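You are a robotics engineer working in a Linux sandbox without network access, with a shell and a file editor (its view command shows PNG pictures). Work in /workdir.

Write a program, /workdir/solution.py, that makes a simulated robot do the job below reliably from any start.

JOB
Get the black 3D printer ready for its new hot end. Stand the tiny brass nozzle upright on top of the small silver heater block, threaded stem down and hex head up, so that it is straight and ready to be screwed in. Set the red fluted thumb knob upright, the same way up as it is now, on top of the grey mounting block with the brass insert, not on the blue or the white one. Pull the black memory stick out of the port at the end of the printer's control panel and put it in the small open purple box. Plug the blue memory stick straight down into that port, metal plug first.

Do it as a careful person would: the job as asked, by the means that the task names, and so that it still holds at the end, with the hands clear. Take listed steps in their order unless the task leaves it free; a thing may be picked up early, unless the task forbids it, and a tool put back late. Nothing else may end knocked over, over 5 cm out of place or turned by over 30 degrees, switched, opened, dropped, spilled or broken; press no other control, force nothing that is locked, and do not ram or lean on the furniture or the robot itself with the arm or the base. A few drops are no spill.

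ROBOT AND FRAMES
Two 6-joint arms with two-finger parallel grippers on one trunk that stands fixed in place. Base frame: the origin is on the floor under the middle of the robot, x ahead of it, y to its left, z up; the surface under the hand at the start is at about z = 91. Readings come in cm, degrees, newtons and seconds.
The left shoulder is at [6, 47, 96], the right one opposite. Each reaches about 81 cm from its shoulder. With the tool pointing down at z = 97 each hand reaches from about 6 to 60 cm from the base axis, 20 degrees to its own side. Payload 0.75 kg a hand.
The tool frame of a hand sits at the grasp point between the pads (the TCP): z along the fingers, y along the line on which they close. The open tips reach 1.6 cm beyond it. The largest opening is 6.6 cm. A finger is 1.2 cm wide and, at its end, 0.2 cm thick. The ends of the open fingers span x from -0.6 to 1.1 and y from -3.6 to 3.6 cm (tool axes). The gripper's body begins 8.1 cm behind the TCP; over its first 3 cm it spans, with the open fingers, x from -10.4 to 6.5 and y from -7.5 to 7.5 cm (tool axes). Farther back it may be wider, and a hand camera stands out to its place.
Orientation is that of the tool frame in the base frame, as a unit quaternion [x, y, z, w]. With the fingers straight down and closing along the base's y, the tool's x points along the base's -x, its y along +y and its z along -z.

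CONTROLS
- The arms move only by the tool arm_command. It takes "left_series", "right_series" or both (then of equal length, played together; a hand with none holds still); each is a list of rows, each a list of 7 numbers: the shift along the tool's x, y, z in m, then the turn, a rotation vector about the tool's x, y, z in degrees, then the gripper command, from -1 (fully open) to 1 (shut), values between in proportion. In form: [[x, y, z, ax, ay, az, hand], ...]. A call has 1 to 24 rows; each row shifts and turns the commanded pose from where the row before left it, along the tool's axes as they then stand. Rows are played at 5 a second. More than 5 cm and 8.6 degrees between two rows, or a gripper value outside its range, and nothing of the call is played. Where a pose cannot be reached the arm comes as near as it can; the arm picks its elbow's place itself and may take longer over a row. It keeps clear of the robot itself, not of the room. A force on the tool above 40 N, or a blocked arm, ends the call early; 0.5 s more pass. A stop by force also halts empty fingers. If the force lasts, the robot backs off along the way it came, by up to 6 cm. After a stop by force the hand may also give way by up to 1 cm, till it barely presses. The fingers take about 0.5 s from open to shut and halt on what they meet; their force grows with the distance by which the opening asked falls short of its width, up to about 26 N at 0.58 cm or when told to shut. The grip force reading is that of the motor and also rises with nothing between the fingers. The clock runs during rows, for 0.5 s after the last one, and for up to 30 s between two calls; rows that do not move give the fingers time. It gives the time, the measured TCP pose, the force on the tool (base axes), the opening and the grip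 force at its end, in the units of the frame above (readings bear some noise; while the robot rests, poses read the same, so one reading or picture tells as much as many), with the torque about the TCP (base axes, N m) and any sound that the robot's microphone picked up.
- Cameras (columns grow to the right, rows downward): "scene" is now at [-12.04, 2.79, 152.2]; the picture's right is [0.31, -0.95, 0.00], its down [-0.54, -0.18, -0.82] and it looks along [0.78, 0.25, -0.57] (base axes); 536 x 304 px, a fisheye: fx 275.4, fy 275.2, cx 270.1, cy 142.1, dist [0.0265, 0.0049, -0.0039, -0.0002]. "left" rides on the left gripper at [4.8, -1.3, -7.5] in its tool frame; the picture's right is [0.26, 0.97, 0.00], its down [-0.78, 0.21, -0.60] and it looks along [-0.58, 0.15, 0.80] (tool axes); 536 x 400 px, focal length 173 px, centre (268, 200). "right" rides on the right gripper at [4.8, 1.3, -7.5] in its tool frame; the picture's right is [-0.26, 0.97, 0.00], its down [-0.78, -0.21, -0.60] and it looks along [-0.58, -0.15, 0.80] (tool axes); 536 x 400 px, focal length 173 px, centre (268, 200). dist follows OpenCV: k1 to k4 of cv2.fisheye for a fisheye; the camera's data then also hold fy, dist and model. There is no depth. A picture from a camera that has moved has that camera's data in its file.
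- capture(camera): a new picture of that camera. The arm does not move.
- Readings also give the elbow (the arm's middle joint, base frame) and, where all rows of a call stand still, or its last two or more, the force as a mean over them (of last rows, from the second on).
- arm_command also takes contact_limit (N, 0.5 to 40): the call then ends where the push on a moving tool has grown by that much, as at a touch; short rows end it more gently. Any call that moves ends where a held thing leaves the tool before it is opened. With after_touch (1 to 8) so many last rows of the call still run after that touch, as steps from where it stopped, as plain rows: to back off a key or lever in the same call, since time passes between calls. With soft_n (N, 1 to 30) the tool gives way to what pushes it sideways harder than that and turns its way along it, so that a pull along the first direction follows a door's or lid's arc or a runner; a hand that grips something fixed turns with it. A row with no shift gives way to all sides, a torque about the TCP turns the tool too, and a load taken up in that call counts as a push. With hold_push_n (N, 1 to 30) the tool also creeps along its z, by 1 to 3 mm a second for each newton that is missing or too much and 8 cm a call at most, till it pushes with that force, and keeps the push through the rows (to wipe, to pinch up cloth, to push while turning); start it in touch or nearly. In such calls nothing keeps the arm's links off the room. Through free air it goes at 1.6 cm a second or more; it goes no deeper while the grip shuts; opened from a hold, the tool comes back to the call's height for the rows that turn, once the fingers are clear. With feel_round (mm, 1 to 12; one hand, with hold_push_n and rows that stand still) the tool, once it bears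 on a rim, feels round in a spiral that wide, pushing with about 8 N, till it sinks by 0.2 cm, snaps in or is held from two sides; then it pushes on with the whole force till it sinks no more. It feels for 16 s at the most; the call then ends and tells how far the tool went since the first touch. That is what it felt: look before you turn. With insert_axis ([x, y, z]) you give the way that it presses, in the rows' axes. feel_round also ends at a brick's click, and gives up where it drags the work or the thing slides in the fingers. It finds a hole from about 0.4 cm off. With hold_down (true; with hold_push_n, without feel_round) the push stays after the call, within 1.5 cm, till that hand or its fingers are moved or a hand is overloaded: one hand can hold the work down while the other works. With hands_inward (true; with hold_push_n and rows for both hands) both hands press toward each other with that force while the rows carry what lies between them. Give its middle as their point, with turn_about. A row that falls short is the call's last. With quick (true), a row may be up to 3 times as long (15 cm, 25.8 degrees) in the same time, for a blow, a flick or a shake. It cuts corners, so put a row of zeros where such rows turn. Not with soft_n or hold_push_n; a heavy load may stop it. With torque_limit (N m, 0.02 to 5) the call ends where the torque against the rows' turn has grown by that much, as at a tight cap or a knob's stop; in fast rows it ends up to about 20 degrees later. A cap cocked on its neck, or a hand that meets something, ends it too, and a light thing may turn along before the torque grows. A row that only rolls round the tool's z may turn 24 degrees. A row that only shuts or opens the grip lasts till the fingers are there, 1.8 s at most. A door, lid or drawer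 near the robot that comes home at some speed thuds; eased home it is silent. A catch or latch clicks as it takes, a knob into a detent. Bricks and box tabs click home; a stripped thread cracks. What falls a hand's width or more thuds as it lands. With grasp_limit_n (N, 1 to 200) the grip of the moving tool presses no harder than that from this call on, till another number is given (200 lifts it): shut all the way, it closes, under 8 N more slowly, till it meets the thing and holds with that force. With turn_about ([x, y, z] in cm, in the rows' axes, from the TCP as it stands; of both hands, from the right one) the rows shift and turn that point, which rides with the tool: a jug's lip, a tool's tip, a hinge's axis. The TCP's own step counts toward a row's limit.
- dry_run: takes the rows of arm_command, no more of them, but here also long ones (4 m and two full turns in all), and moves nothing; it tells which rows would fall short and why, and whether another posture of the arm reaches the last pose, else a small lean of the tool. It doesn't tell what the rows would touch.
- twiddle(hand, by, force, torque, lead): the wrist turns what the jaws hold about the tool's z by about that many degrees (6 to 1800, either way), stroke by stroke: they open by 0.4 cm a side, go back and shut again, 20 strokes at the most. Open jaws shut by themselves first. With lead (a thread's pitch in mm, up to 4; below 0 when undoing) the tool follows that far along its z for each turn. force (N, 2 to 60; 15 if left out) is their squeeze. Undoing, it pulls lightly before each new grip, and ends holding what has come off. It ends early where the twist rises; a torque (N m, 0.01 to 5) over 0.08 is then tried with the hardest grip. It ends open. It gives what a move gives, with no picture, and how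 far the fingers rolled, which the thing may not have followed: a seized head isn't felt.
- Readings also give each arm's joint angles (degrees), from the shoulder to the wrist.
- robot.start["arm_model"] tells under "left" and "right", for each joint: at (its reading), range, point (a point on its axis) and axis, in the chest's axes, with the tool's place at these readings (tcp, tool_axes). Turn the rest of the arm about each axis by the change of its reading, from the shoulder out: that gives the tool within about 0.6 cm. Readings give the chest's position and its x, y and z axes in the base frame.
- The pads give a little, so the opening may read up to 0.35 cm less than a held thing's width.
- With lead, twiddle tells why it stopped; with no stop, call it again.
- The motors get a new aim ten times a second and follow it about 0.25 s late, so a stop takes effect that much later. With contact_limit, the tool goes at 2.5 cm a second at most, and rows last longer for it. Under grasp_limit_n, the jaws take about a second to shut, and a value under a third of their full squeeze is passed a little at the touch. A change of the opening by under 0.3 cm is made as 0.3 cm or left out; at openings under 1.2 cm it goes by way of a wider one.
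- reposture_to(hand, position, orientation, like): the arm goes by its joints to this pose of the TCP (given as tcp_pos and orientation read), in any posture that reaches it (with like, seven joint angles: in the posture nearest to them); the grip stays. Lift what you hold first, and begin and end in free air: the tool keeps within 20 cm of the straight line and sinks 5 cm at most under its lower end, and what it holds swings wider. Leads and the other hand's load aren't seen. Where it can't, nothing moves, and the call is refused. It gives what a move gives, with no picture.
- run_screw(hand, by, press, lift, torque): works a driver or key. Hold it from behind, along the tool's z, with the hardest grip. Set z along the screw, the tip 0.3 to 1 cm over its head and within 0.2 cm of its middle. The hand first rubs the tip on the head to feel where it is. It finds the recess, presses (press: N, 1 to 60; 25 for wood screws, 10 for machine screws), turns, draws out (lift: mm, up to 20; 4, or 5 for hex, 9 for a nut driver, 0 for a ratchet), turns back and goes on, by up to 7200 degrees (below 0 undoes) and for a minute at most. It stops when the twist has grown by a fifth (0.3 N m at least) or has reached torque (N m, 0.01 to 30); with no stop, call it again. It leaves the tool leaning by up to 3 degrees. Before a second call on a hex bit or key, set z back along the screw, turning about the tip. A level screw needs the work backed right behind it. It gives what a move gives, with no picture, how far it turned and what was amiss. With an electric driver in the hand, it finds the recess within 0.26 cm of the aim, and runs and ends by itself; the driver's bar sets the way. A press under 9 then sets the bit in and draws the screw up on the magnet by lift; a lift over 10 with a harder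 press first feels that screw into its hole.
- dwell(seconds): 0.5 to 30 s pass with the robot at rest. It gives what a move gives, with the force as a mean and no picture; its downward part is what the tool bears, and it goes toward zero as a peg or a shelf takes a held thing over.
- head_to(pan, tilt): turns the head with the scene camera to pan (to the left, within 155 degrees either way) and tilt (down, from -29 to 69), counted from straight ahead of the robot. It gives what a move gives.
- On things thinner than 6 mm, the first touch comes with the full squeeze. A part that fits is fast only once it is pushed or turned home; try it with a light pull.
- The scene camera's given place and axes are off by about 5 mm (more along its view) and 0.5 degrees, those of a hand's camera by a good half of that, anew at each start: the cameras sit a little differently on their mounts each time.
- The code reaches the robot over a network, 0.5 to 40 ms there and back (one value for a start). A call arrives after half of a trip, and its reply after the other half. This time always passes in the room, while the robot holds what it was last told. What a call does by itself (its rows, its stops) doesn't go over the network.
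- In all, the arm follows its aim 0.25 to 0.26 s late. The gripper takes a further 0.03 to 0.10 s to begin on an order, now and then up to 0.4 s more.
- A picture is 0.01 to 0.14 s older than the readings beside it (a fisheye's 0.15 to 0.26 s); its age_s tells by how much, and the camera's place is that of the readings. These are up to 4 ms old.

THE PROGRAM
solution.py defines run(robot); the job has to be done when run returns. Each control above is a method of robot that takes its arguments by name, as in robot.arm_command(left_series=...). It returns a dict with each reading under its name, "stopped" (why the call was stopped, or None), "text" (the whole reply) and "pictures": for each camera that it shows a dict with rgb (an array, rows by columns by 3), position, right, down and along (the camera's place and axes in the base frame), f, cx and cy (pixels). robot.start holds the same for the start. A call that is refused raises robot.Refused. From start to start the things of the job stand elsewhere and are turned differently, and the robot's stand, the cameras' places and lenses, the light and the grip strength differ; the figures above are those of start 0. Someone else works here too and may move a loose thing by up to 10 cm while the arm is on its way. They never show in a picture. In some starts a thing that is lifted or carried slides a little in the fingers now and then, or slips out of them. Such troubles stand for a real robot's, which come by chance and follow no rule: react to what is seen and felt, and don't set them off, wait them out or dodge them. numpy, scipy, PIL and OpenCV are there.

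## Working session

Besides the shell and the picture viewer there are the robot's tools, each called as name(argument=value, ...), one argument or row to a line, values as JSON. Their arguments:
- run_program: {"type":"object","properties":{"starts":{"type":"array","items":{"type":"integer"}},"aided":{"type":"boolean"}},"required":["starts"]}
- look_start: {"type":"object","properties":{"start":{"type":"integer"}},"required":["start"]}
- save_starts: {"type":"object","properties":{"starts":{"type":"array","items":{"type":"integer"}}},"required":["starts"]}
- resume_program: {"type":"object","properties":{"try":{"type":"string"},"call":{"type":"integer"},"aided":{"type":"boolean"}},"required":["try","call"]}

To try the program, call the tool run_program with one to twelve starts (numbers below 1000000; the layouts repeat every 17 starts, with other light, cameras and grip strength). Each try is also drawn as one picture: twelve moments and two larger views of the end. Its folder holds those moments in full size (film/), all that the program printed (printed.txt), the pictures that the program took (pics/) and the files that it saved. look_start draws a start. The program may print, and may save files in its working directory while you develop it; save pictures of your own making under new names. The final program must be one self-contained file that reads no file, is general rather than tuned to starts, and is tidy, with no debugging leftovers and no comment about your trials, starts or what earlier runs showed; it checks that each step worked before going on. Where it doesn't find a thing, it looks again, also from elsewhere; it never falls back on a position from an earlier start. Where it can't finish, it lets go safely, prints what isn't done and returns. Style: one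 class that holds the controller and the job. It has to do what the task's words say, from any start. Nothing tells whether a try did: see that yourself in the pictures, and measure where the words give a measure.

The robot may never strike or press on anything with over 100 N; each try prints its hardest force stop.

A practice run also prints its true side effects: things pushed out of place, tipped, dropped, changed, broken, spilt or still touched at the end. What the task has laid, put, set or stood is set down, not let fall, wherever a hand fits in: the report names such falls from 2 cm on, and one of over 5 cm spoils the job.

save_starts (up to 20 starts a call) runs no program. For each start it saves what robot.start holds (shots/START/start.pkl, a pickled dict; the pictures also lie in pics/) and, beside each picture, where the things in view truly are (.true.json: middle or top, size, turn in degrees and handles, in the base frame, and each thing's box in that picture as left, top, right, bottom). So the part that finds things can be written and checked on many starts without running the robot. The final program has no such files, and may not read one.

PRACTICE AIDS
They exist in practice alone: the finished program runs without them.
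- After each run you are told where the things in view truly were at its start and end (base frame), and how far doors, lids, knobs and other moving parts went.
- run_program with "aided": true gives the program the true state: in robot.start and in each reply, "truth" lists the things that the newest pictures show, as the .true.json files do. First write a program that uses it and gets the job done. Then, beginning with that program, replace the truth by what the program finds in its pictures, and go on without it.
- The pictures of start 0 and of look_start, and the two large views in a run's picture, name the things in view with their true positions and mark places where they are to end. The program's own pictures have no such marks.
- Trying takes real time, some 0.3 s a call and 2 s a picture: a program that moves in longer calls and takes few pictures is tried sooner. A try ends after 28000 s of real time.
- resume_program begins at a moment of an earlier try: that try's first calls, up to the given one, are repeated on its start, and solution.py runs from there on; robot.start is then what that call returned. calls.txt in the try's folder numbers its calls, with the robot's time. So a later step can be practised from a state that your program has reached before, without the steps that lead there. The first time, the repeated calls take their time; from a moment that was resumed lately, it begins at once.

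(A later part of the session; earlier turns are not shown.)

```bash
cd /workdir; ls dev dev/src runs; wc -l dev/src/*
```

```text
dev:
base.py
build.sh
cal1.py
chk.py
debug.py
det1.py
e1.py
e2.py
e3.py
e4.py
e_port.py
e_sticks.py
fing.py
fr.py
fr2.py
fr3.py
grav.py
hooks.py
kin1.py
kin2.py
lag.py
lib.py
mock.py
mont.py
plan_test.py
plot.py
prn.py
replay.py
shp.py
shp2.py
src
sub.py

dev/src:
00_head.py
10_geometry.py
20_shapes.py
30_vision.py
35_bundle.py
40_reach.py
50_see.py
60_move.py
70_handle.py
80_job.py
90_main.py

runs:
002_start0
003_start5
004_start0
004_start14
004_start7
005_start1
006_start0
006_start5
006_start9
007_start0
007_start8
008_start0
008_start8
009_start5
009_start8
010_start5
010_start8
011_start26
011_start8
   13 dev/src/00_head.py
  210 dev/src/10_geometry.py
  145 dev/src/20_shapes.py
  250 dev/src/30_vision.py
  100 dev/src/35_bundle.py
  173 dev/src/40_reach.py
  248 dev/src/50_see.py
  138 dev/src/60_move.py
  241 dev/src/70_handle.py
  238 dev/src/80_job.py
    4 dev/src/90_main.py
 1760 total
```

```bash
cd /workdir; cat dev/src/80_job.py dev/src/90_main.py
```

```text
    # ------------------------------------------------------------ the job

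    def survey(self):
        """Find the printer, then look the bench over from above; this also calibrates both arms."""
        printer = self.things["printer"]
        for camera in ("scene", "left", "right"):
            self.study(camera, self.robot.start["pictures"][camera])
        for pan in (0, -25, 25):
            if printer.merit < 0.5:
                self.note(self.robot.head_to(pan=pan, tilt=40))
                self.look("scene")
        if not printer.spot:
            raise RuntimeError("the printer is not in sight")
        for arm in self.arms.values():
            self.park(arm)
        self.note(self.robot.head_to(pan=0, tilt=42))
        self.look("scene")
        for hand, x, y, height, yaw in (("right", 0, 5, 15, -20), ("right", -3, 14, 17, 35),
                                        ("left", 5, 11, 17, 0), ("left", -4, 24, 15, 40), ("left", 8, 27, 15, -35)):
            self.view_from(apply(printer.spot.pose, (x, y, 1)), [self.arms[hand]], height, yaw)

    def stands(self, thing):
        """Whether a thing is seen to stand upright on the middle of its stand."""
        stand, top = self.things[STANDS[thing.name][0]], STANDS[thing.name][1]
        self.find(thing)
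        self.find(stand)
        if not thing.spot:
            return False
        offset = thing.spot.pose[:3, 3] - stand.spot.pose[:3, 3] - top * Z
        return norm(offset[:2]) < 0.45 * stand.reach and abs(offset[2]) < 0.4 and thing.spot.pose[2, 2] > np.cos(8 * DEG)

    def goals_on(self, target, goals):
        self.find(target)
        return on(target.spot.pose, goals)

    def stand(self, thing):
        """Stand a thing upright on its stand."""
        stand, goals = self.things[STANDS[thing.name][0]], upright(STANDS[thing.name][1])
        arm = self.holder(thing) or self.fetch(thing, grips_of(thing.name), lambda: self.goals_on(stand, goals),
                                               self.arms.values())
        self.put(arm, stand, goals)

    def port_grip(self):
        """The arm and the grip that bring a stick to the port most easily, even if it is held askew."""
        grips, obstacles, ways = tail_grips(), self.bodies("blue stick", "black stick"), []
        for arm in self.arms.values():
            costs = grips.cost + sum(np.minimum(ease(arm, self.seat() @ turn("y", skew * DEG) @ grips.poses,
                                                     grips.width + GAP, obstacles), 30) for skew in (-7, 0, 7))
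            ways.append((costs.min(), arm, grips.poses[costs.argmin()]))
        return min(ways, key=lambda way: way[0])[1:]

    def over_port(self, arm, grip):
        """Look at the port, ready to take what is in it."""
        self.open_to(arm, 3.6)
        self.travel(arm, above(arm, self.seat() @ grip, HOVER))
        return self.look(arm.hand)

    def take_plugged(self, arm, stick, pose, grip):
        """From over the port, grip the stick that sits there."""
        self.follow(arm, [above(arm, pose @ grip, LIFT)], 1.2)
        self.close_in(arm, pose @ grip)
        self.grasp(arm, stick, pose, grip, 0.9)
        self.in_port = None

    def pull(self, arm):
        """Draw the held stick straight up out of the port."""
        tool = self.tool(arm)
        for _ in range(8):
            self.sink(arm, -0.8)
            if self.height_over(arm, tool) > DEPTH + 0.4:
                return self.rise(arm, tool)
        self.leave_in_port(arm)
        raise RuntimeError("the stick does not come out")

    def leave_in_port(self, arm):
        stick = arm.load.thing
        self.let_go(arm)
        self.in_port, stick.spot = stick.name, None
        self.rise(arm, self.tool(arm))

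    def stowed(self, stick):
        """Whether a stick is seen to lie in the box."""
        box, opening = self.things["box"], block(np.linspace(-3, 3, 25), np.linspace(-2, 2, 17), [2.56])
        for yaw in (0, 45) if stick.name != self.in_port else ():
            self.find(box)
            view = self.view_from(apply(box.spot.pose, box.centre), self.arms.values(), 11, yaw, 10)
            if view and box.seen is view:
                points = apply(box.spot.pose, opening)
                clear = in_sight(view, points) & ~hidden(view.screens, view.pose[:3, 3], points, 0.3)
                foreign = ~likeness(sample(view.image, project(view, points)[None]), PAINTS["purple"])[0]
                if np.mean(clear & foreign) > 0.08:
                    self.forget(stick)
                    stick.merit = 1.0
                    return True
        stick.merit = min(stick.merit, 0.5) if stick.spot else 0.0
        return False

    def stow(self, stick):
        """Pull a stick out of the port and lay it in the box."""
        box, goals, arm = self.things["box"], laid(stick, 0.25, (-12, 0, 12, 168, 180, 192)), self.holder(stick)
        if not arm and (stick.tumbled or stick.failed_grips):
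            self.in_port = stick.name if self.sight_port(self.over_port(*self.port_grip())) is None else None
        if not arm and self.in_port:
            self.forget(stick)
            plan = self.plan(stick, self.seat(), tail_grips(), self.goals_on(box, goals), self.arms.values())
            arm, grip = (plan.arm, plan.grip) if plan else self.port_grip()
            self.over_port(arm, grip)
            self.take_plugged(arm, stick, self.seat(), grip)
            self.pull(arm)
        arm = arm or self.fetch(stick, grips_of(stick.name), lambda: self.goals_on(box, goals), self.arms.values())
        self.put(arm, box, goals)

    def meetings(self, taker, grip):
        """Poses of a stick in the air, over the open bench, at which an arm can take it by a grip."""
        places = apply(self.things["printer"].spot.pose, block((-12, -6, 0), (13, 19, 25, 31, 37), [14]))
        tools = pinch(places, range(0, 360, 30), range(0, 91, 15), 0.9)
        tools = (tools[:, None] @ turn("z", np.array((0, 90, -90)) * DEG)).reshape(-1, 4, 4)
        joints, before = readings_for(taker, tools), readings_for(taker, tools @ shift(z=-8))
        tools = tools[(effort(taker, joints) < 4) & np.isfinite(effort(taker, before)) & (before[:, 1] < joints[:, 1])]
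        costs = ease(taker, tools, np.full(len(tools), 4.4), self.bodies("blue stick"))
        return select(choices(tools @ invert(grip), costs), np.isfinite(costs))

    def hand_over(self, giver, taker, grip, meetings):
        """Pass a stick from one hand to the other."""
        load, stick = giver.load, giver.load.thing

        def sighted():
            self.look(giver.hand)
            stick.spot = place = spot(self.tool(giver) @ load.pose, 0.25, 3)
            self.look(taker.hand)
            stick.spot = None
            return place.pose

        self.look(giver.hand)
        way = self.way_to(giver, meetings)
        self.travel(giver, readings_for(giver, way.goal @ way.grip))
        self.open_to(taker, 4.4)
        self.travel(taker, raised(taker, readings_for(taker, self.tool(giver) @ load.pose @ grip @ shift(z=-8)), 2))
        self.follow(taker, [raised(taker, readings_for(taker, sighted() @ grip @ shift(z=-3.5)), 1.3)], 1.2)
        pose = sighted()
        self.close_in(taker, pose @ grip)
        self.grasp(taker, stick, pose, grip, 0.9)
        giver.load = None
        self.open_to(giver, load.width + 1.8)
        self.glide(giver, self.tool(giver) @ shift(z=-6))

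    def insert(self, arm):
        """Feed the plug into the port. Where it lands on the rim, see where it truly is and try again."""
        load, aim = arm.load, np.zeros(3)
        for _ in range(7):
            goal = self.hover(arm, self.things["printer"], choices((SEAT @ shift(z=DEPTH))[None]))
            self.follow(arm, [above(arm, goal @ invert(load.pose), LIFT)], 1.2)
            seat = self.sight_port(self.look(arm.hand))
            seat = self.seat() if seat is None else seat
            tool = shift(*aim + DEPTH * Z) @ seat @ invert(load.pose)
            self.settle(arm, tool)
            self.sink(arm, self.height_over(arm, tool) + 0.6)
            if self.height_over(arm, tool) < -0.3:
                self.lower(arm, shift(z=-DEPTH) @ tool)
            view = self.look(arm.hand)
            foot = (self.tool(arm) @ load.pose)[:3, 3]
            if foot[2] < seat[2, 3] + 0.45 * DEPTH:
                return self.leave_in_port(arm)
            aim = (foot - on_level(view, project(view, foot), seat[2, 3] + DEPTH)) * (1, 1, 0)
            self.pull(arm)
        raise RuntimeError("the plug does not go into the port")

    def plugged(self, stick):
        """Whether a stick is seen to sit in the port, straight and right down."""
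        if self.in_port != stick.name:
            return False
        view = self.over_port(*self.port_grip())
        if self.sight_port(view) is not None:
            self.in_port = None
            self.lose(stick, self.seat()[:3, 3])
            return False
        offset = invert(self.seat()) @ self.sight_plugged(view, stick)
        return offset[2, 3] < 0.45 * DEPTH and offset[2, 2] > np.cos(7 * DEG)

    def plug(self, stick):
        """Plug a stick in. The arm that reaches it on the bench hands it to the one that reaches the port."""
        taker, grip = self.port_grip()
        giver = self.other(taker)
        if self.in_port == stick.name:
            height = (invert(self.seat()) @ self.sight_plugged(self.over_port(taker, grip), stick))[2, 3]
            self.take_plugged(taker, stick, shift(z=height) @ self.seat(), grip)
            if height < 0.45 * DEPTH:
                return self.leave_in_port(taker)
            self.pull(taker)
        elif self.in_port:
            raise LookupError("the port is not free")
        if not taker.load:
            meetings = self.meetings(taker, grip)
            self.park(taker)
            if not giver.load:
                self.fetch(stick, sharing(grips_of(stick.name), giver, taker, grip), lambda: meetings, [giver])
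            self.hand_over(giver, taker, grip, meetings)
        self.park(giver)
        return self.insert(taker)

    def attempt(self, action, *things):
        """Run an action. Returns its result, or None after saying what went wrong."""
        try:
            return action(*things)
        except (RuntimeError, ValueError, self.robot.Refused) as trouble:
            print(f"Trouble: {trouble}.")
            return None

    def achieve(self, thing, holds, work):
        """Work on a thing until its step is seen to hold. Returns whether it does."""
        try:
            for count in range(6):
                if not self.holder(thing) and self.attempt(holds, thing):
                    return True
                self.attempt(work, thing)
                if count % 2:
                    self.attempt(self.unload)
            return not self.holder(thing) and self.attempt(holds, thing)
        except LookupError as trouble:
            print(f"Trouble: {trouble}.")
            self.attempt(self.unload)
            return False

    def run(self):
        steps = (("nozzle", self.stands, self.stand, "stand the nozzle on the heater block"),
                 ("knob", self.stands, self.stand, "set the knob on the grey block"),
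                 ("black stick", self.stowed, self.stow, "put the black stick in the box"),
                 ("blue stick", self.plugged, self.plug, "plug the blue stick in"))
        undone = [text for *_, text in steps]
        self.attempt(self.survey)
        for _ in range(2 if self.things["printer"].spot else 0):  # the second round checks that all still holds
            undone = [text for name, holds, work, text in steps if not self.achieve(self.things[name], holds, work)]
            for name in STANDS:
                self.things[name].merit = min(self.things[name].merit, 0.5)
        for arm in self.arms.values():
            self.attempt(self.unload)
            self.attempt(self.park, arm)
        print("Not done: " + "; ".join(undone) + "." if undone else "The printer is ready.")


def run(robot):
    Job(robot).run()
```

```bash
cd /workdir; cat dev/src/50_see.py dev/src/60_move.py
```

```text
# ---------------------------------------------------------------- the controller and the job


class Job:
    def __init__(self, robot):
        self.robot = robot
        self.arms = {hand: make_arm(robot.start, hand) for hand in ("left", "right")}
        self.things = catalogue()
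        self.views = []
        self.in_port = "black stick"
        self.estimate = SimpleNamespace(columns={})
        self.head_mount = unknown_pose((0.5, 0.5, 0.7), 0.6)
        self.grid = np.stack(np.meshgrid(np.arange(15, 85, 0.25), np.arange(-70, 70, 0.25), BENCH,
                                         indexing="ij"), -1)[:, :, 0]
        self.bare = np.zeros(self.grid.shape[:2], bool)
        self.note(robot.start)

    def note(self, reply):
        """Take the readings of a reply. Fingers that have come together have lost their load."""
        for hand, arm in self.arms.items():
            pose = frame(Rotation.from_quat(reply[f"{hand}_orientation"]).as_matrix(), reply[f"{hand}_tcp_pos"])
            arm.joints = inverse(arm, pose)
            arm.width, arm.force = reply[f"{hand}_grip_width"], np.array(reply[f"{hand}_force"])
        for arm in self.arms.values():
            if arm.load and arm.width < 0.3:
                thing, arm.load = arm.load.thing, None
                self.lose(thing, self.tool(arm)[:3, 3])
                raise RuntimeError(f"the {thing.name} slipped out of the fingers")
        return reply

    def tool(self, arm):
        return true_frames(arm, arm.joints)[-1]

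    def other(self, arm):
        return self.arms["left" if arm.hand == "right" else "right"]

    def seat(self):
        return self.things["printer"].spot.pose @ SEAT

    def holder(self, thing):
        return next((arm for arm in self.arms.values() if arm.load and arm.load.thing is thing), None)

    def bodies(self, *but):
        """The solids of everything whose place is known, but for the things named."""
        poses = {name: thing.spot.pose for name, thing in self.things.items() if thing.spot}
        if self.in_port and "printer" in poses:
            poses[self.in_port] = self.seat()
        poses.update({arm.load.thing.name: self.tool(arm) @ arm.load.pose for arm in self.arms.values() if arm.load})
        return [part for name, pose in poses.items() if name not in but for part in moved(self.things[name].body, pose)]

    def obstacles(self, arm):
        """All that an arm has to keep clear of."""
        return self.bodies(arm.load and arm.load.thing.name) + arm_shape(self.other(arm))

    # ------------------------------------------------------------ seeing

    def look(self, camera):
        return self.study(camera, self.robot.capture(camera=camera)["pictures"][camera])

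    def study(self, camera, picture):
        """Find what a picture shows, and improve all estimates by it."""
        view = make_view(camera, picture)
        view.arm = arm = self.arms.get(camera)
        view.mount = arm.errors.mount if arm else self.head_mount
        view.slack = unknown_pose(0.025, 0.06) if arm else unknown_pose(0.2, 0.2)
        view.joints = arm.joints if arm else None
        aim_view(view)
        if self.views:
            self.views[-1].image = None
        self.views.append(view)
        if arm and arm.width > 1.6 and not arm.load:
            self.sight_fingers(view)
        view.screens = [part for one in self.arms.values() for part in arm_shape(one)[:5 if one is arm else None]]
        if arm and arm.load:
            self.sight_load(view, arm.load)
        for thing in self.things.values():
            if thing.spot:
                self.track(view, thing)
        self.refine(view)
        if any([self.detect(view, thing) for thing in self.things.values()
                if thing.merit < SURE and thing.name != self.in_port and not self.holder(thing)]):
            self.refine(view)
        self.bare |= bare_bench(view, self.grid)
        return view

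    def sight_fingers(self, view):
        """The fingers' outline tells how the camera sits on the hand."""
        first = id(view.mount) not in self.estimate.columns
        found = fit(view, fingers_shape(round(view.arm.width, 2))[:2], view.tool, doubt(0.3, 0.3),
                    reaches=(8, 5, 3, 2, 1.5) if first else (3, 1.5))
        if found and found.support > 0.5:
            edges = select(found.edges, found.edges.points[:, 2] > -1.9)
            edges.weight *= 0.25
            view.sightings.append((None, edges))

    @staticmethod
    def sight_load(view, load):
        """See how a held thing sits between the fingers, where it may have slid or turned."""
        pad = view.tool @ shift(*PAD - 0.6 * Z)

        def fit_from(sunk, angle, length, degrees):
            pose = shift(z=-sunk) @ pad @ turn("y", angle * DEG) @ invert(pad) @ view.tool @ load.pose
            axes = adjoint(shift(*-pose[:3, 3]) @ pad)
            spread = axes @ doubt((length, 0.04, length), (0.4, degrees, 0.4)) @ axes.T + doubt((0, 0, length), 0)
            return fit(view, load.thing.held_shape, pose, spread, view.screens, (3, 2, 1.5))

        found = fit_from(0, 0, 0.04, 1)
        bar = found.support + 0.15 if found else 0.5
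        if bar < 1:
            fits = [fit_from(sunk, angle, 0.15, 8) for sunk in (0, 0.4, 0.8) for angle in (0, -15, 15, -32, 32)]
            better = [entry for entry in fits if entry and entry.support > bar]
            found = max(better, key=lambda entry: entry.support, default=found)
        load.seen = found if found and found.support > 0.5 else None
        if load.seen:
            load.pose = invert(view.tool) @ found.pose

    def sight_port(self, view):
        """The pose in which a stick will sit in the port, if the port shows and is empty."""
        screens = view.screens + self.bodies("printer", self.in_port)
        found = fit(view, port_shape(), self.seat(), doubt((0.3, 0.3, 0.01), (0.1, 0.1, 0.5)), screens, (5, 3, 2, 1.5))
        return found.pose if found and found.score > 0.65 else None

    def sight_plugged(self, view, stick):
        """The pose of a stick in the port, where it may lean or sit too high."""
        screens = self.screens_for(view, stick)
        fits = [fit(view, stick.shape, shift(z=height) @ self.seat() @ turn("x", lean * DEG),
                    doubt((0.15, 0.2, 0.12), (3, 3, 3)), screens, (5, 3, 2, 1.5))
                for height in (0, 0.8) for lean in (0, -6, 6, -12, 12)]
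        found = max(filter(None, fits), key=lambda found: found.support - 0.004 * found.strain, default=None)
        return found.pose if found and found.support > 0.45 else self.seat()

    def screens_for(self, view, thing):
        return view.screens + self.bodies(thing.name)

    def track(self, view, thing):
        """Fit a thing where it is expected. One that should show there and does not is forgotten."""
        pose, screens = thing.spot.pose, self.screens_for(view, thing)
        middle, eye = apply(pose, thing.centre), view.pose[:3, 3]
        if unit(middle - eye) @ view.pose[:3, 2] < 0.45:
            return
        edges, visible = outline(view, thing.shape, pose, screens)
        if visible < 0.45 or len(edges.points) < 10:
            return
        spread, size = expected_doubt(self.estimate, view, thing.spot), scale(view, middle)
        across = view.pose[:3, :2]
        radius = min(1.5 + size * (0.15 + 3 * np.trace(across.T @ spread[:3, :3] @ across) ** 0.5), 30)
        step, _ = slide(view, edges, radius)
        guess = shift(*eye + norm(middle - eye) * sight_line(view, project(view, middle) + step) - middle) @ pose
        found = fit(view, thing.shape, guess, 2 * spread + doubt(0.1, 1), screens)
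        clear = visible > 0.85 and size > 5 and thing.name != "printer"
        if not found or found.score < 0.5:
            if clear:
                self.forget(thing)
            return
        if clear and size > 1.3 * thing.spot.checked_at and found.score < 0.9:
            thing.spot.checked_at = size
            other = match(view, thing, apply(found.pose, thing.centre), thing.spot.ground, screens)
            if other and other.score > found.score + 0.08:
                self.adopt(view, thing, other)
                return
        self.enter(view, thing, found)

    def forget(self, thing):
        for view in self.views:
            view.sightings = [entry for entry in view.sightings if entry[0] is None or entry[0] is not thing.spot]
        thing.spot, thing.merit = None, 0.0

    def lose(self, thing, point):
        """A thing has fallen from a point, and may lie any way up."""
        self.forget(thing)
        thing.last_place, thing.tumbled, thing.refuted = np.r_[point[:2], BENCH + 1], True, []

    def adopt(self, view, thing, found):
        """Believe from now on that a thing rests where it was matched."""
        for one in [thing] + self.rivals(thing, found.rest):
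            self.forget(one)
        thing.spot = spot(found.rest)
        thing.spot.checked_at = scale(view, found.rest[:3, 3])
        thing.spot.ground = apply(found.rest, thing.body[0].points)[:, 2].min()
        self.enter(view, thing, found)

    def enter(self, view, thing, found):
        view.sightings.append((thing.spot, found.edges))
        thing.merit, thing.seen = max(thing.merit, merit(view, thing, found)), view
        if thing.merit >= SURE:
            thing.last_place = apply(thing.spot.pose, thing.centre)

    def detect(self, view, thing):
        """Search a picture for a thing that lies on the bench."""
        printer, allowed = self.things["printer"], self.grid[..., 0] > 0
        if thing is not printer:
            if not printer.spot:
                return False
            x, y, _ = np.moveaxis(apply(invert(printer.spot.pose), self.grid), -1, 0)
            allowed = (((y > -1.5) & (x < 4)) | (y > 5.5) | (x < -6)) & np.any(
                [norm(self.grid - arm.shoulder) < 76 for arm in self.arms.values()], 0)
        if thing.last_place is not None:
            allowed &= norm(self.grid - thing.last_place) < 28
        screens, best, bar = self.screens_for(view, thing), None, max(thing.merit + 0.03, 0.4)
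        for rank, point in enumerate(blobs(view, thing, self.grid, allowed)):
            for found in filter(None, (match(view, thing, point, ground, screens)
                                       for ground in self.grounds(view, thing, point))):
                found.score *= 0.7 ** any(norm((found.rest[:3, 3] - place)[:2]) < 2.5 for place in thing.refuted)
                worth = merit(view, thing, found)
                if worth * 0.95 ** rank > bar and all(one.merit < worth - 0.1 for one in self.rivals(thing, found.rest)):
                    best, bar = found, worth * 0.95 ** rank
        if best:
            self.adopt(view, thing, best)
        return bool(best)

    def grounds(self, view, thing, point):
        """The heights at which a thing that shows at a point may rest: on the bench, or on its stand."""
        name, top = STANDS.get(thing.name, (None, 0))
        stand = self.things.get(name)
        if stand and stand.spot:
            offset = on_level(view, project(view, point), point[2] + top) - stand.spot.pose[:3, 3]
            if norm(offset[:2]) < 1.3 * stand.reach:
                return BENCH + top, BENCH
        return BENCH,

    def rivals(self, thing, pose):
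        """The other things that are believed to lie where a thing would at a pose."""
        others = [(rival, apply(rival.spot.pose, rival.centre) - apply(pose, thing.centre))
                  for rival in self.things.values()
                  if rival.spot and rival is not thing and not {rival.name, thing.name} & {"printer", "box"}]
        return [rival for rival, offset in others
                if norm(offset[:2]) < max(rival.reach, thing.reach) + 0.4 and abs(offset[2]) < 0.75]

    def refine(self, view):
        """Fit all unknowns to all sightings, and drop those of the new view that disagree."""
        def miss(place, edges):
            pixels = project(view, apply(view.tool if place is None else place.pose, edges.points))
            return np.average(np.abs(((edges.pixels - pixels) * edges.normals).sum(1)), weights=edges.weight + 1e-6)

        if not view.sightings:
            return
        tolerance = max(miss(*entry) for entry in view.sightings)
        while tolerance > 1.2:
            adjust(self.views, tolerance)
            tolerance /= 2.5
        self.estimate = adjust(self.views, 0.6)
        view.sightings = [entry for entry in view.sightings if miss(*entry) < 1.0]
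        for thing in self.things.values():
            if thing.spot and thing.seen is view and all(place is not thing.spot for place, _ in view.sightings):
                thing.seen = None
                if thing.name != "printer":
                    self.forget(thing)

    # ------------------------------------------------------------ moving

    def send(self, arm, rows):
        """Play rows; returns why they were stopped, if they were."""
        for first in range(0, len(rows), 24):
            series = {f"{arm.hand}_series": [[*map(float, row), arm.grip] for row in rows[first:first + 24]]}
            reply = self.note(self.robot.arm_command(**series))
            if reply["stopped"]:
                return reply["stopped"]
        return None

    def follow(self, arm, path, pace=3.0):
        """Go through joint readings, pace cm a row. Each joint is led by its friction band."""
        def command(joints):
            bearing = 1 + np.multiply.outer(radius_of(arm, joints) / 55 - 1, (0, 1.2, 0, 0, 0, 0))
            return forward(arm, joints + bearing * (arm.play * SLACK - DROOP))

        if np.isnan(path).any():
            raise RuntimeError("the way is out of reach")
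        poses, start = [command(arm.joints)], arm.joints
        for goal in path:
            before = arm.play
            arm.play = np.where(np.abs(goal - start) > 0.04 * DEG, np.sign(goal - start), before)
            if arm.play[1] != before[1]:
                poses.append(command(start))
            share = np.linspace(0, 1, 9)[:, None]
            probes = command(start + share * (goal - start))
            steps = np.array([to_twist(invert(a) @ b) for a, b in zip(probes, probes[1:])])
            count = int(8 * max(norm(steps[:, :3]).max() / pace, norm(steps[:, 3:]).max() / (2.2 * pace * DEG))) + 1
            poses += list(command(start + np.linspace(0, 1, count + 1)[1:, None] * (goal - start)))
            start = goal
        rows = [to_twist(invert(a) @ b) / np.repeat((100, DEG), 3) for a, b in zip(poses, poses[1:])]
        return self.send(arm, rows + [np.zeros(6)])

    def glide(self, arm, goal, pace=1.2):
        """Move the tool along a straight line."""
        start = self.tool(arm)
        error = pose_error(start, goal)
        count = int(max(norm(error[:3]) / 2.5, norm(error[3:]) / (10 * DEG))) + 1
        path = readings_for(arm, np.array([nudge(start, error * (k + 1) / count) for k in range(count)]))
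        return self.follow(arm, path, pace)

    def settle(self, arm, goal):
        """Bring the hand a little over a tool pose, so that lowering the shoulder alone will take it there."""
        joints, point = readings_for(arm, goal), arm.load.pose[:3, 3] if arm.load else PAD
        blocked = self.follow(arm, [raised(arm, joints, 1.0)], 0.8)
        for _ in range(4):
            frames = true_frames(arm, np.where(np.arange(6) == 1, joints, arm.joints))
            centres, axes = joint_lines(frames)
            rates = np.cross(axes, apply(frames[-1], point) - centres).T
            error = apply(goal, point) - apply(frames[-1], point)
            error -= rates[:, 1] * error[2] / rates[2, 1]
            if blocked or norm(error) < (0.08 if arm.load else 0.12):
                break
            weights = np.array((0.2, 5, 0, 1, 1, 0))
            step = weights * np.linalg.lstsq(rates * weights, error, rcond=1e-3)[0]
            blocked = self.follow(arm, [arm.joints + 0.8 * step * (1, 0, 1, 1, 1, 1)], 0.6)
        return blocked

    def sink(self, arm, depth):
        """Lower the hand by the shoulder alone. Returns how far it went."""
        before = apply(self.tool(arm), PAD)[2]
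        self.follow(arm, [raised(arm, arm.joints, -depth)], 0.25)
        return before - apply(self.tool(arm), PAD)[2]

    def height_over(self, arm, goal):
        return (apply(self.tool(arm), PAD) - apply(goal, PAD))[2]

    def open_to(self, arm, width):
        arm.grip = float(np.clip(1 - width / 3.3, -1, 1))
        self.send(arm, [np.zeros(6)] * 3)

    def route(self, arm, goal):
        """The shortest of some ways to a posture that leave room all along, or else the roomiest."""
        def around(joints):
            """A posture, and the same lifted, drawn in, tucked away and swung aside."""
            postures = [joints + np.array((0, -lift - fold, fold, 0, 0, 0)) * DEG for lift in (0, 5, 12) for fold in (0, 22)]
            postures.append(np.r_[joints[0], arm.home[1:5], joints[5]])
            postures = [posture + (swing * DEG, 0, 0, 0, 0, 0) for swing in (0, -14, 14) for posture in postures]
            return [tuple(joints)] + [tuple(posture) for posture in postures[1:] if effort(arm, posture) < np.inf]

        @functools.cache
        def score(start, end):
            joints = np.linspace(start, end, int(sweep(start, end) / 2.5) + 2)
            wanted = np.minimum(2.0, (end_room + 0.1 * sweep(joints[:, None], ends) - 0.3).min(1))
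            return min((spare(joints) - wanted).min(), 0.0)

        spare = functools.partial(room, arm, widths=arm.width, obstacles=self.obstacles(arm), floor=BENCH + 1.5)
        ends = np.array([arm.joints, goal])
        end_room = spare(ends)
        ways = [(tuple(arm.joints), out, back, tuple(goal)) for out in around(arm.joints) for back in around(goal)]
        best, best_score = None, -1.5
        for way in sorted(ways, key=lambda way: sweep(way[:-1], way[1:]).sum()):
            legs = (way[:2], way[2:], way[1:3])
            if all(score(*leg) > best_score + 0.05 for leg in legs):
                best, best_score = np.array(list(dict.fromkeys(way))[1:]), min(score(*leg) for leg in legs)
        return best

    def travel(self, arm, joints):
        way = self.route(arm, joints)
        if way is None and norm(self.other(arm).joints - self.other(arm).home) > 0.2 and not self.other(arm).load:
            self.park(self.other(arm))
            way = self.route(arm, joints)
        if way is None:
            raise RuntimeError("there is no clear way")
        if self.follow(arm, way):
            raise RuntimeError("the arm met something")

    def park(self, arm):
        if norm(arm.joints - arm.home) > 0.2:
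            way = self.route(arm, arm.home)
            if way is None or self.follow(arm, way):
                raise RuntimeError("the arm cannot withdraw")

    def view_from(self, point, arms, height, yaw=0.0, lean=20.0):
        """Look at a point from about height cm, with the hand turned and leaning about as wished."""
        options = []
        for arm in arms:
            bearing = np.arctan2(*(point - arm.shoulder)[1::-1]) / DEG
            yaws, leans = np.arange(-90, 91, 15), np.arange(0, 61, 10)
            wish = (((yaws[:, None] - yaw) / 30) ** 2 + ((leans - lean) / 20) ** 2).ravel()
            for extra in (0, 4, 9):
                postures = readings_for(arm, pinch([point], bearing + yaws, leans, -height - extra))
                costs = effort(arm, postures) + wish + extra / 4 + 0.004 * sweep(arm.joints, postures)
                options += [(cost, arm, joints) for cost, joints in zip(costs, postures) if np.isfinite(cost)]
        solids = self.bodies(*set(self.things) - {"printer"})
        for _, arm, joints in sorted(options, key=lambda option: option[0])[:120]:
            eye = apply(true_frames(arm, joints)[-1], (4.8, 0, -7.5))
            spare = room(arm, joints[None], 6.6, self.bodies(arm.load and arm.load.thing.name), BENCH + 5)
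            if spare > 1.5 and not hidden(solids, eye, point[None])[0]:
                if distance(arm_shape(self.other(arm)), np.linspace(eye, point, 8), 20).min() < 14:
                    self.park(self.other(arm))
                if not arm.load:
                    arm.grip = -1.0
                self.travel(arm, joints)
                return self.look(arm.hand)
        return None
```

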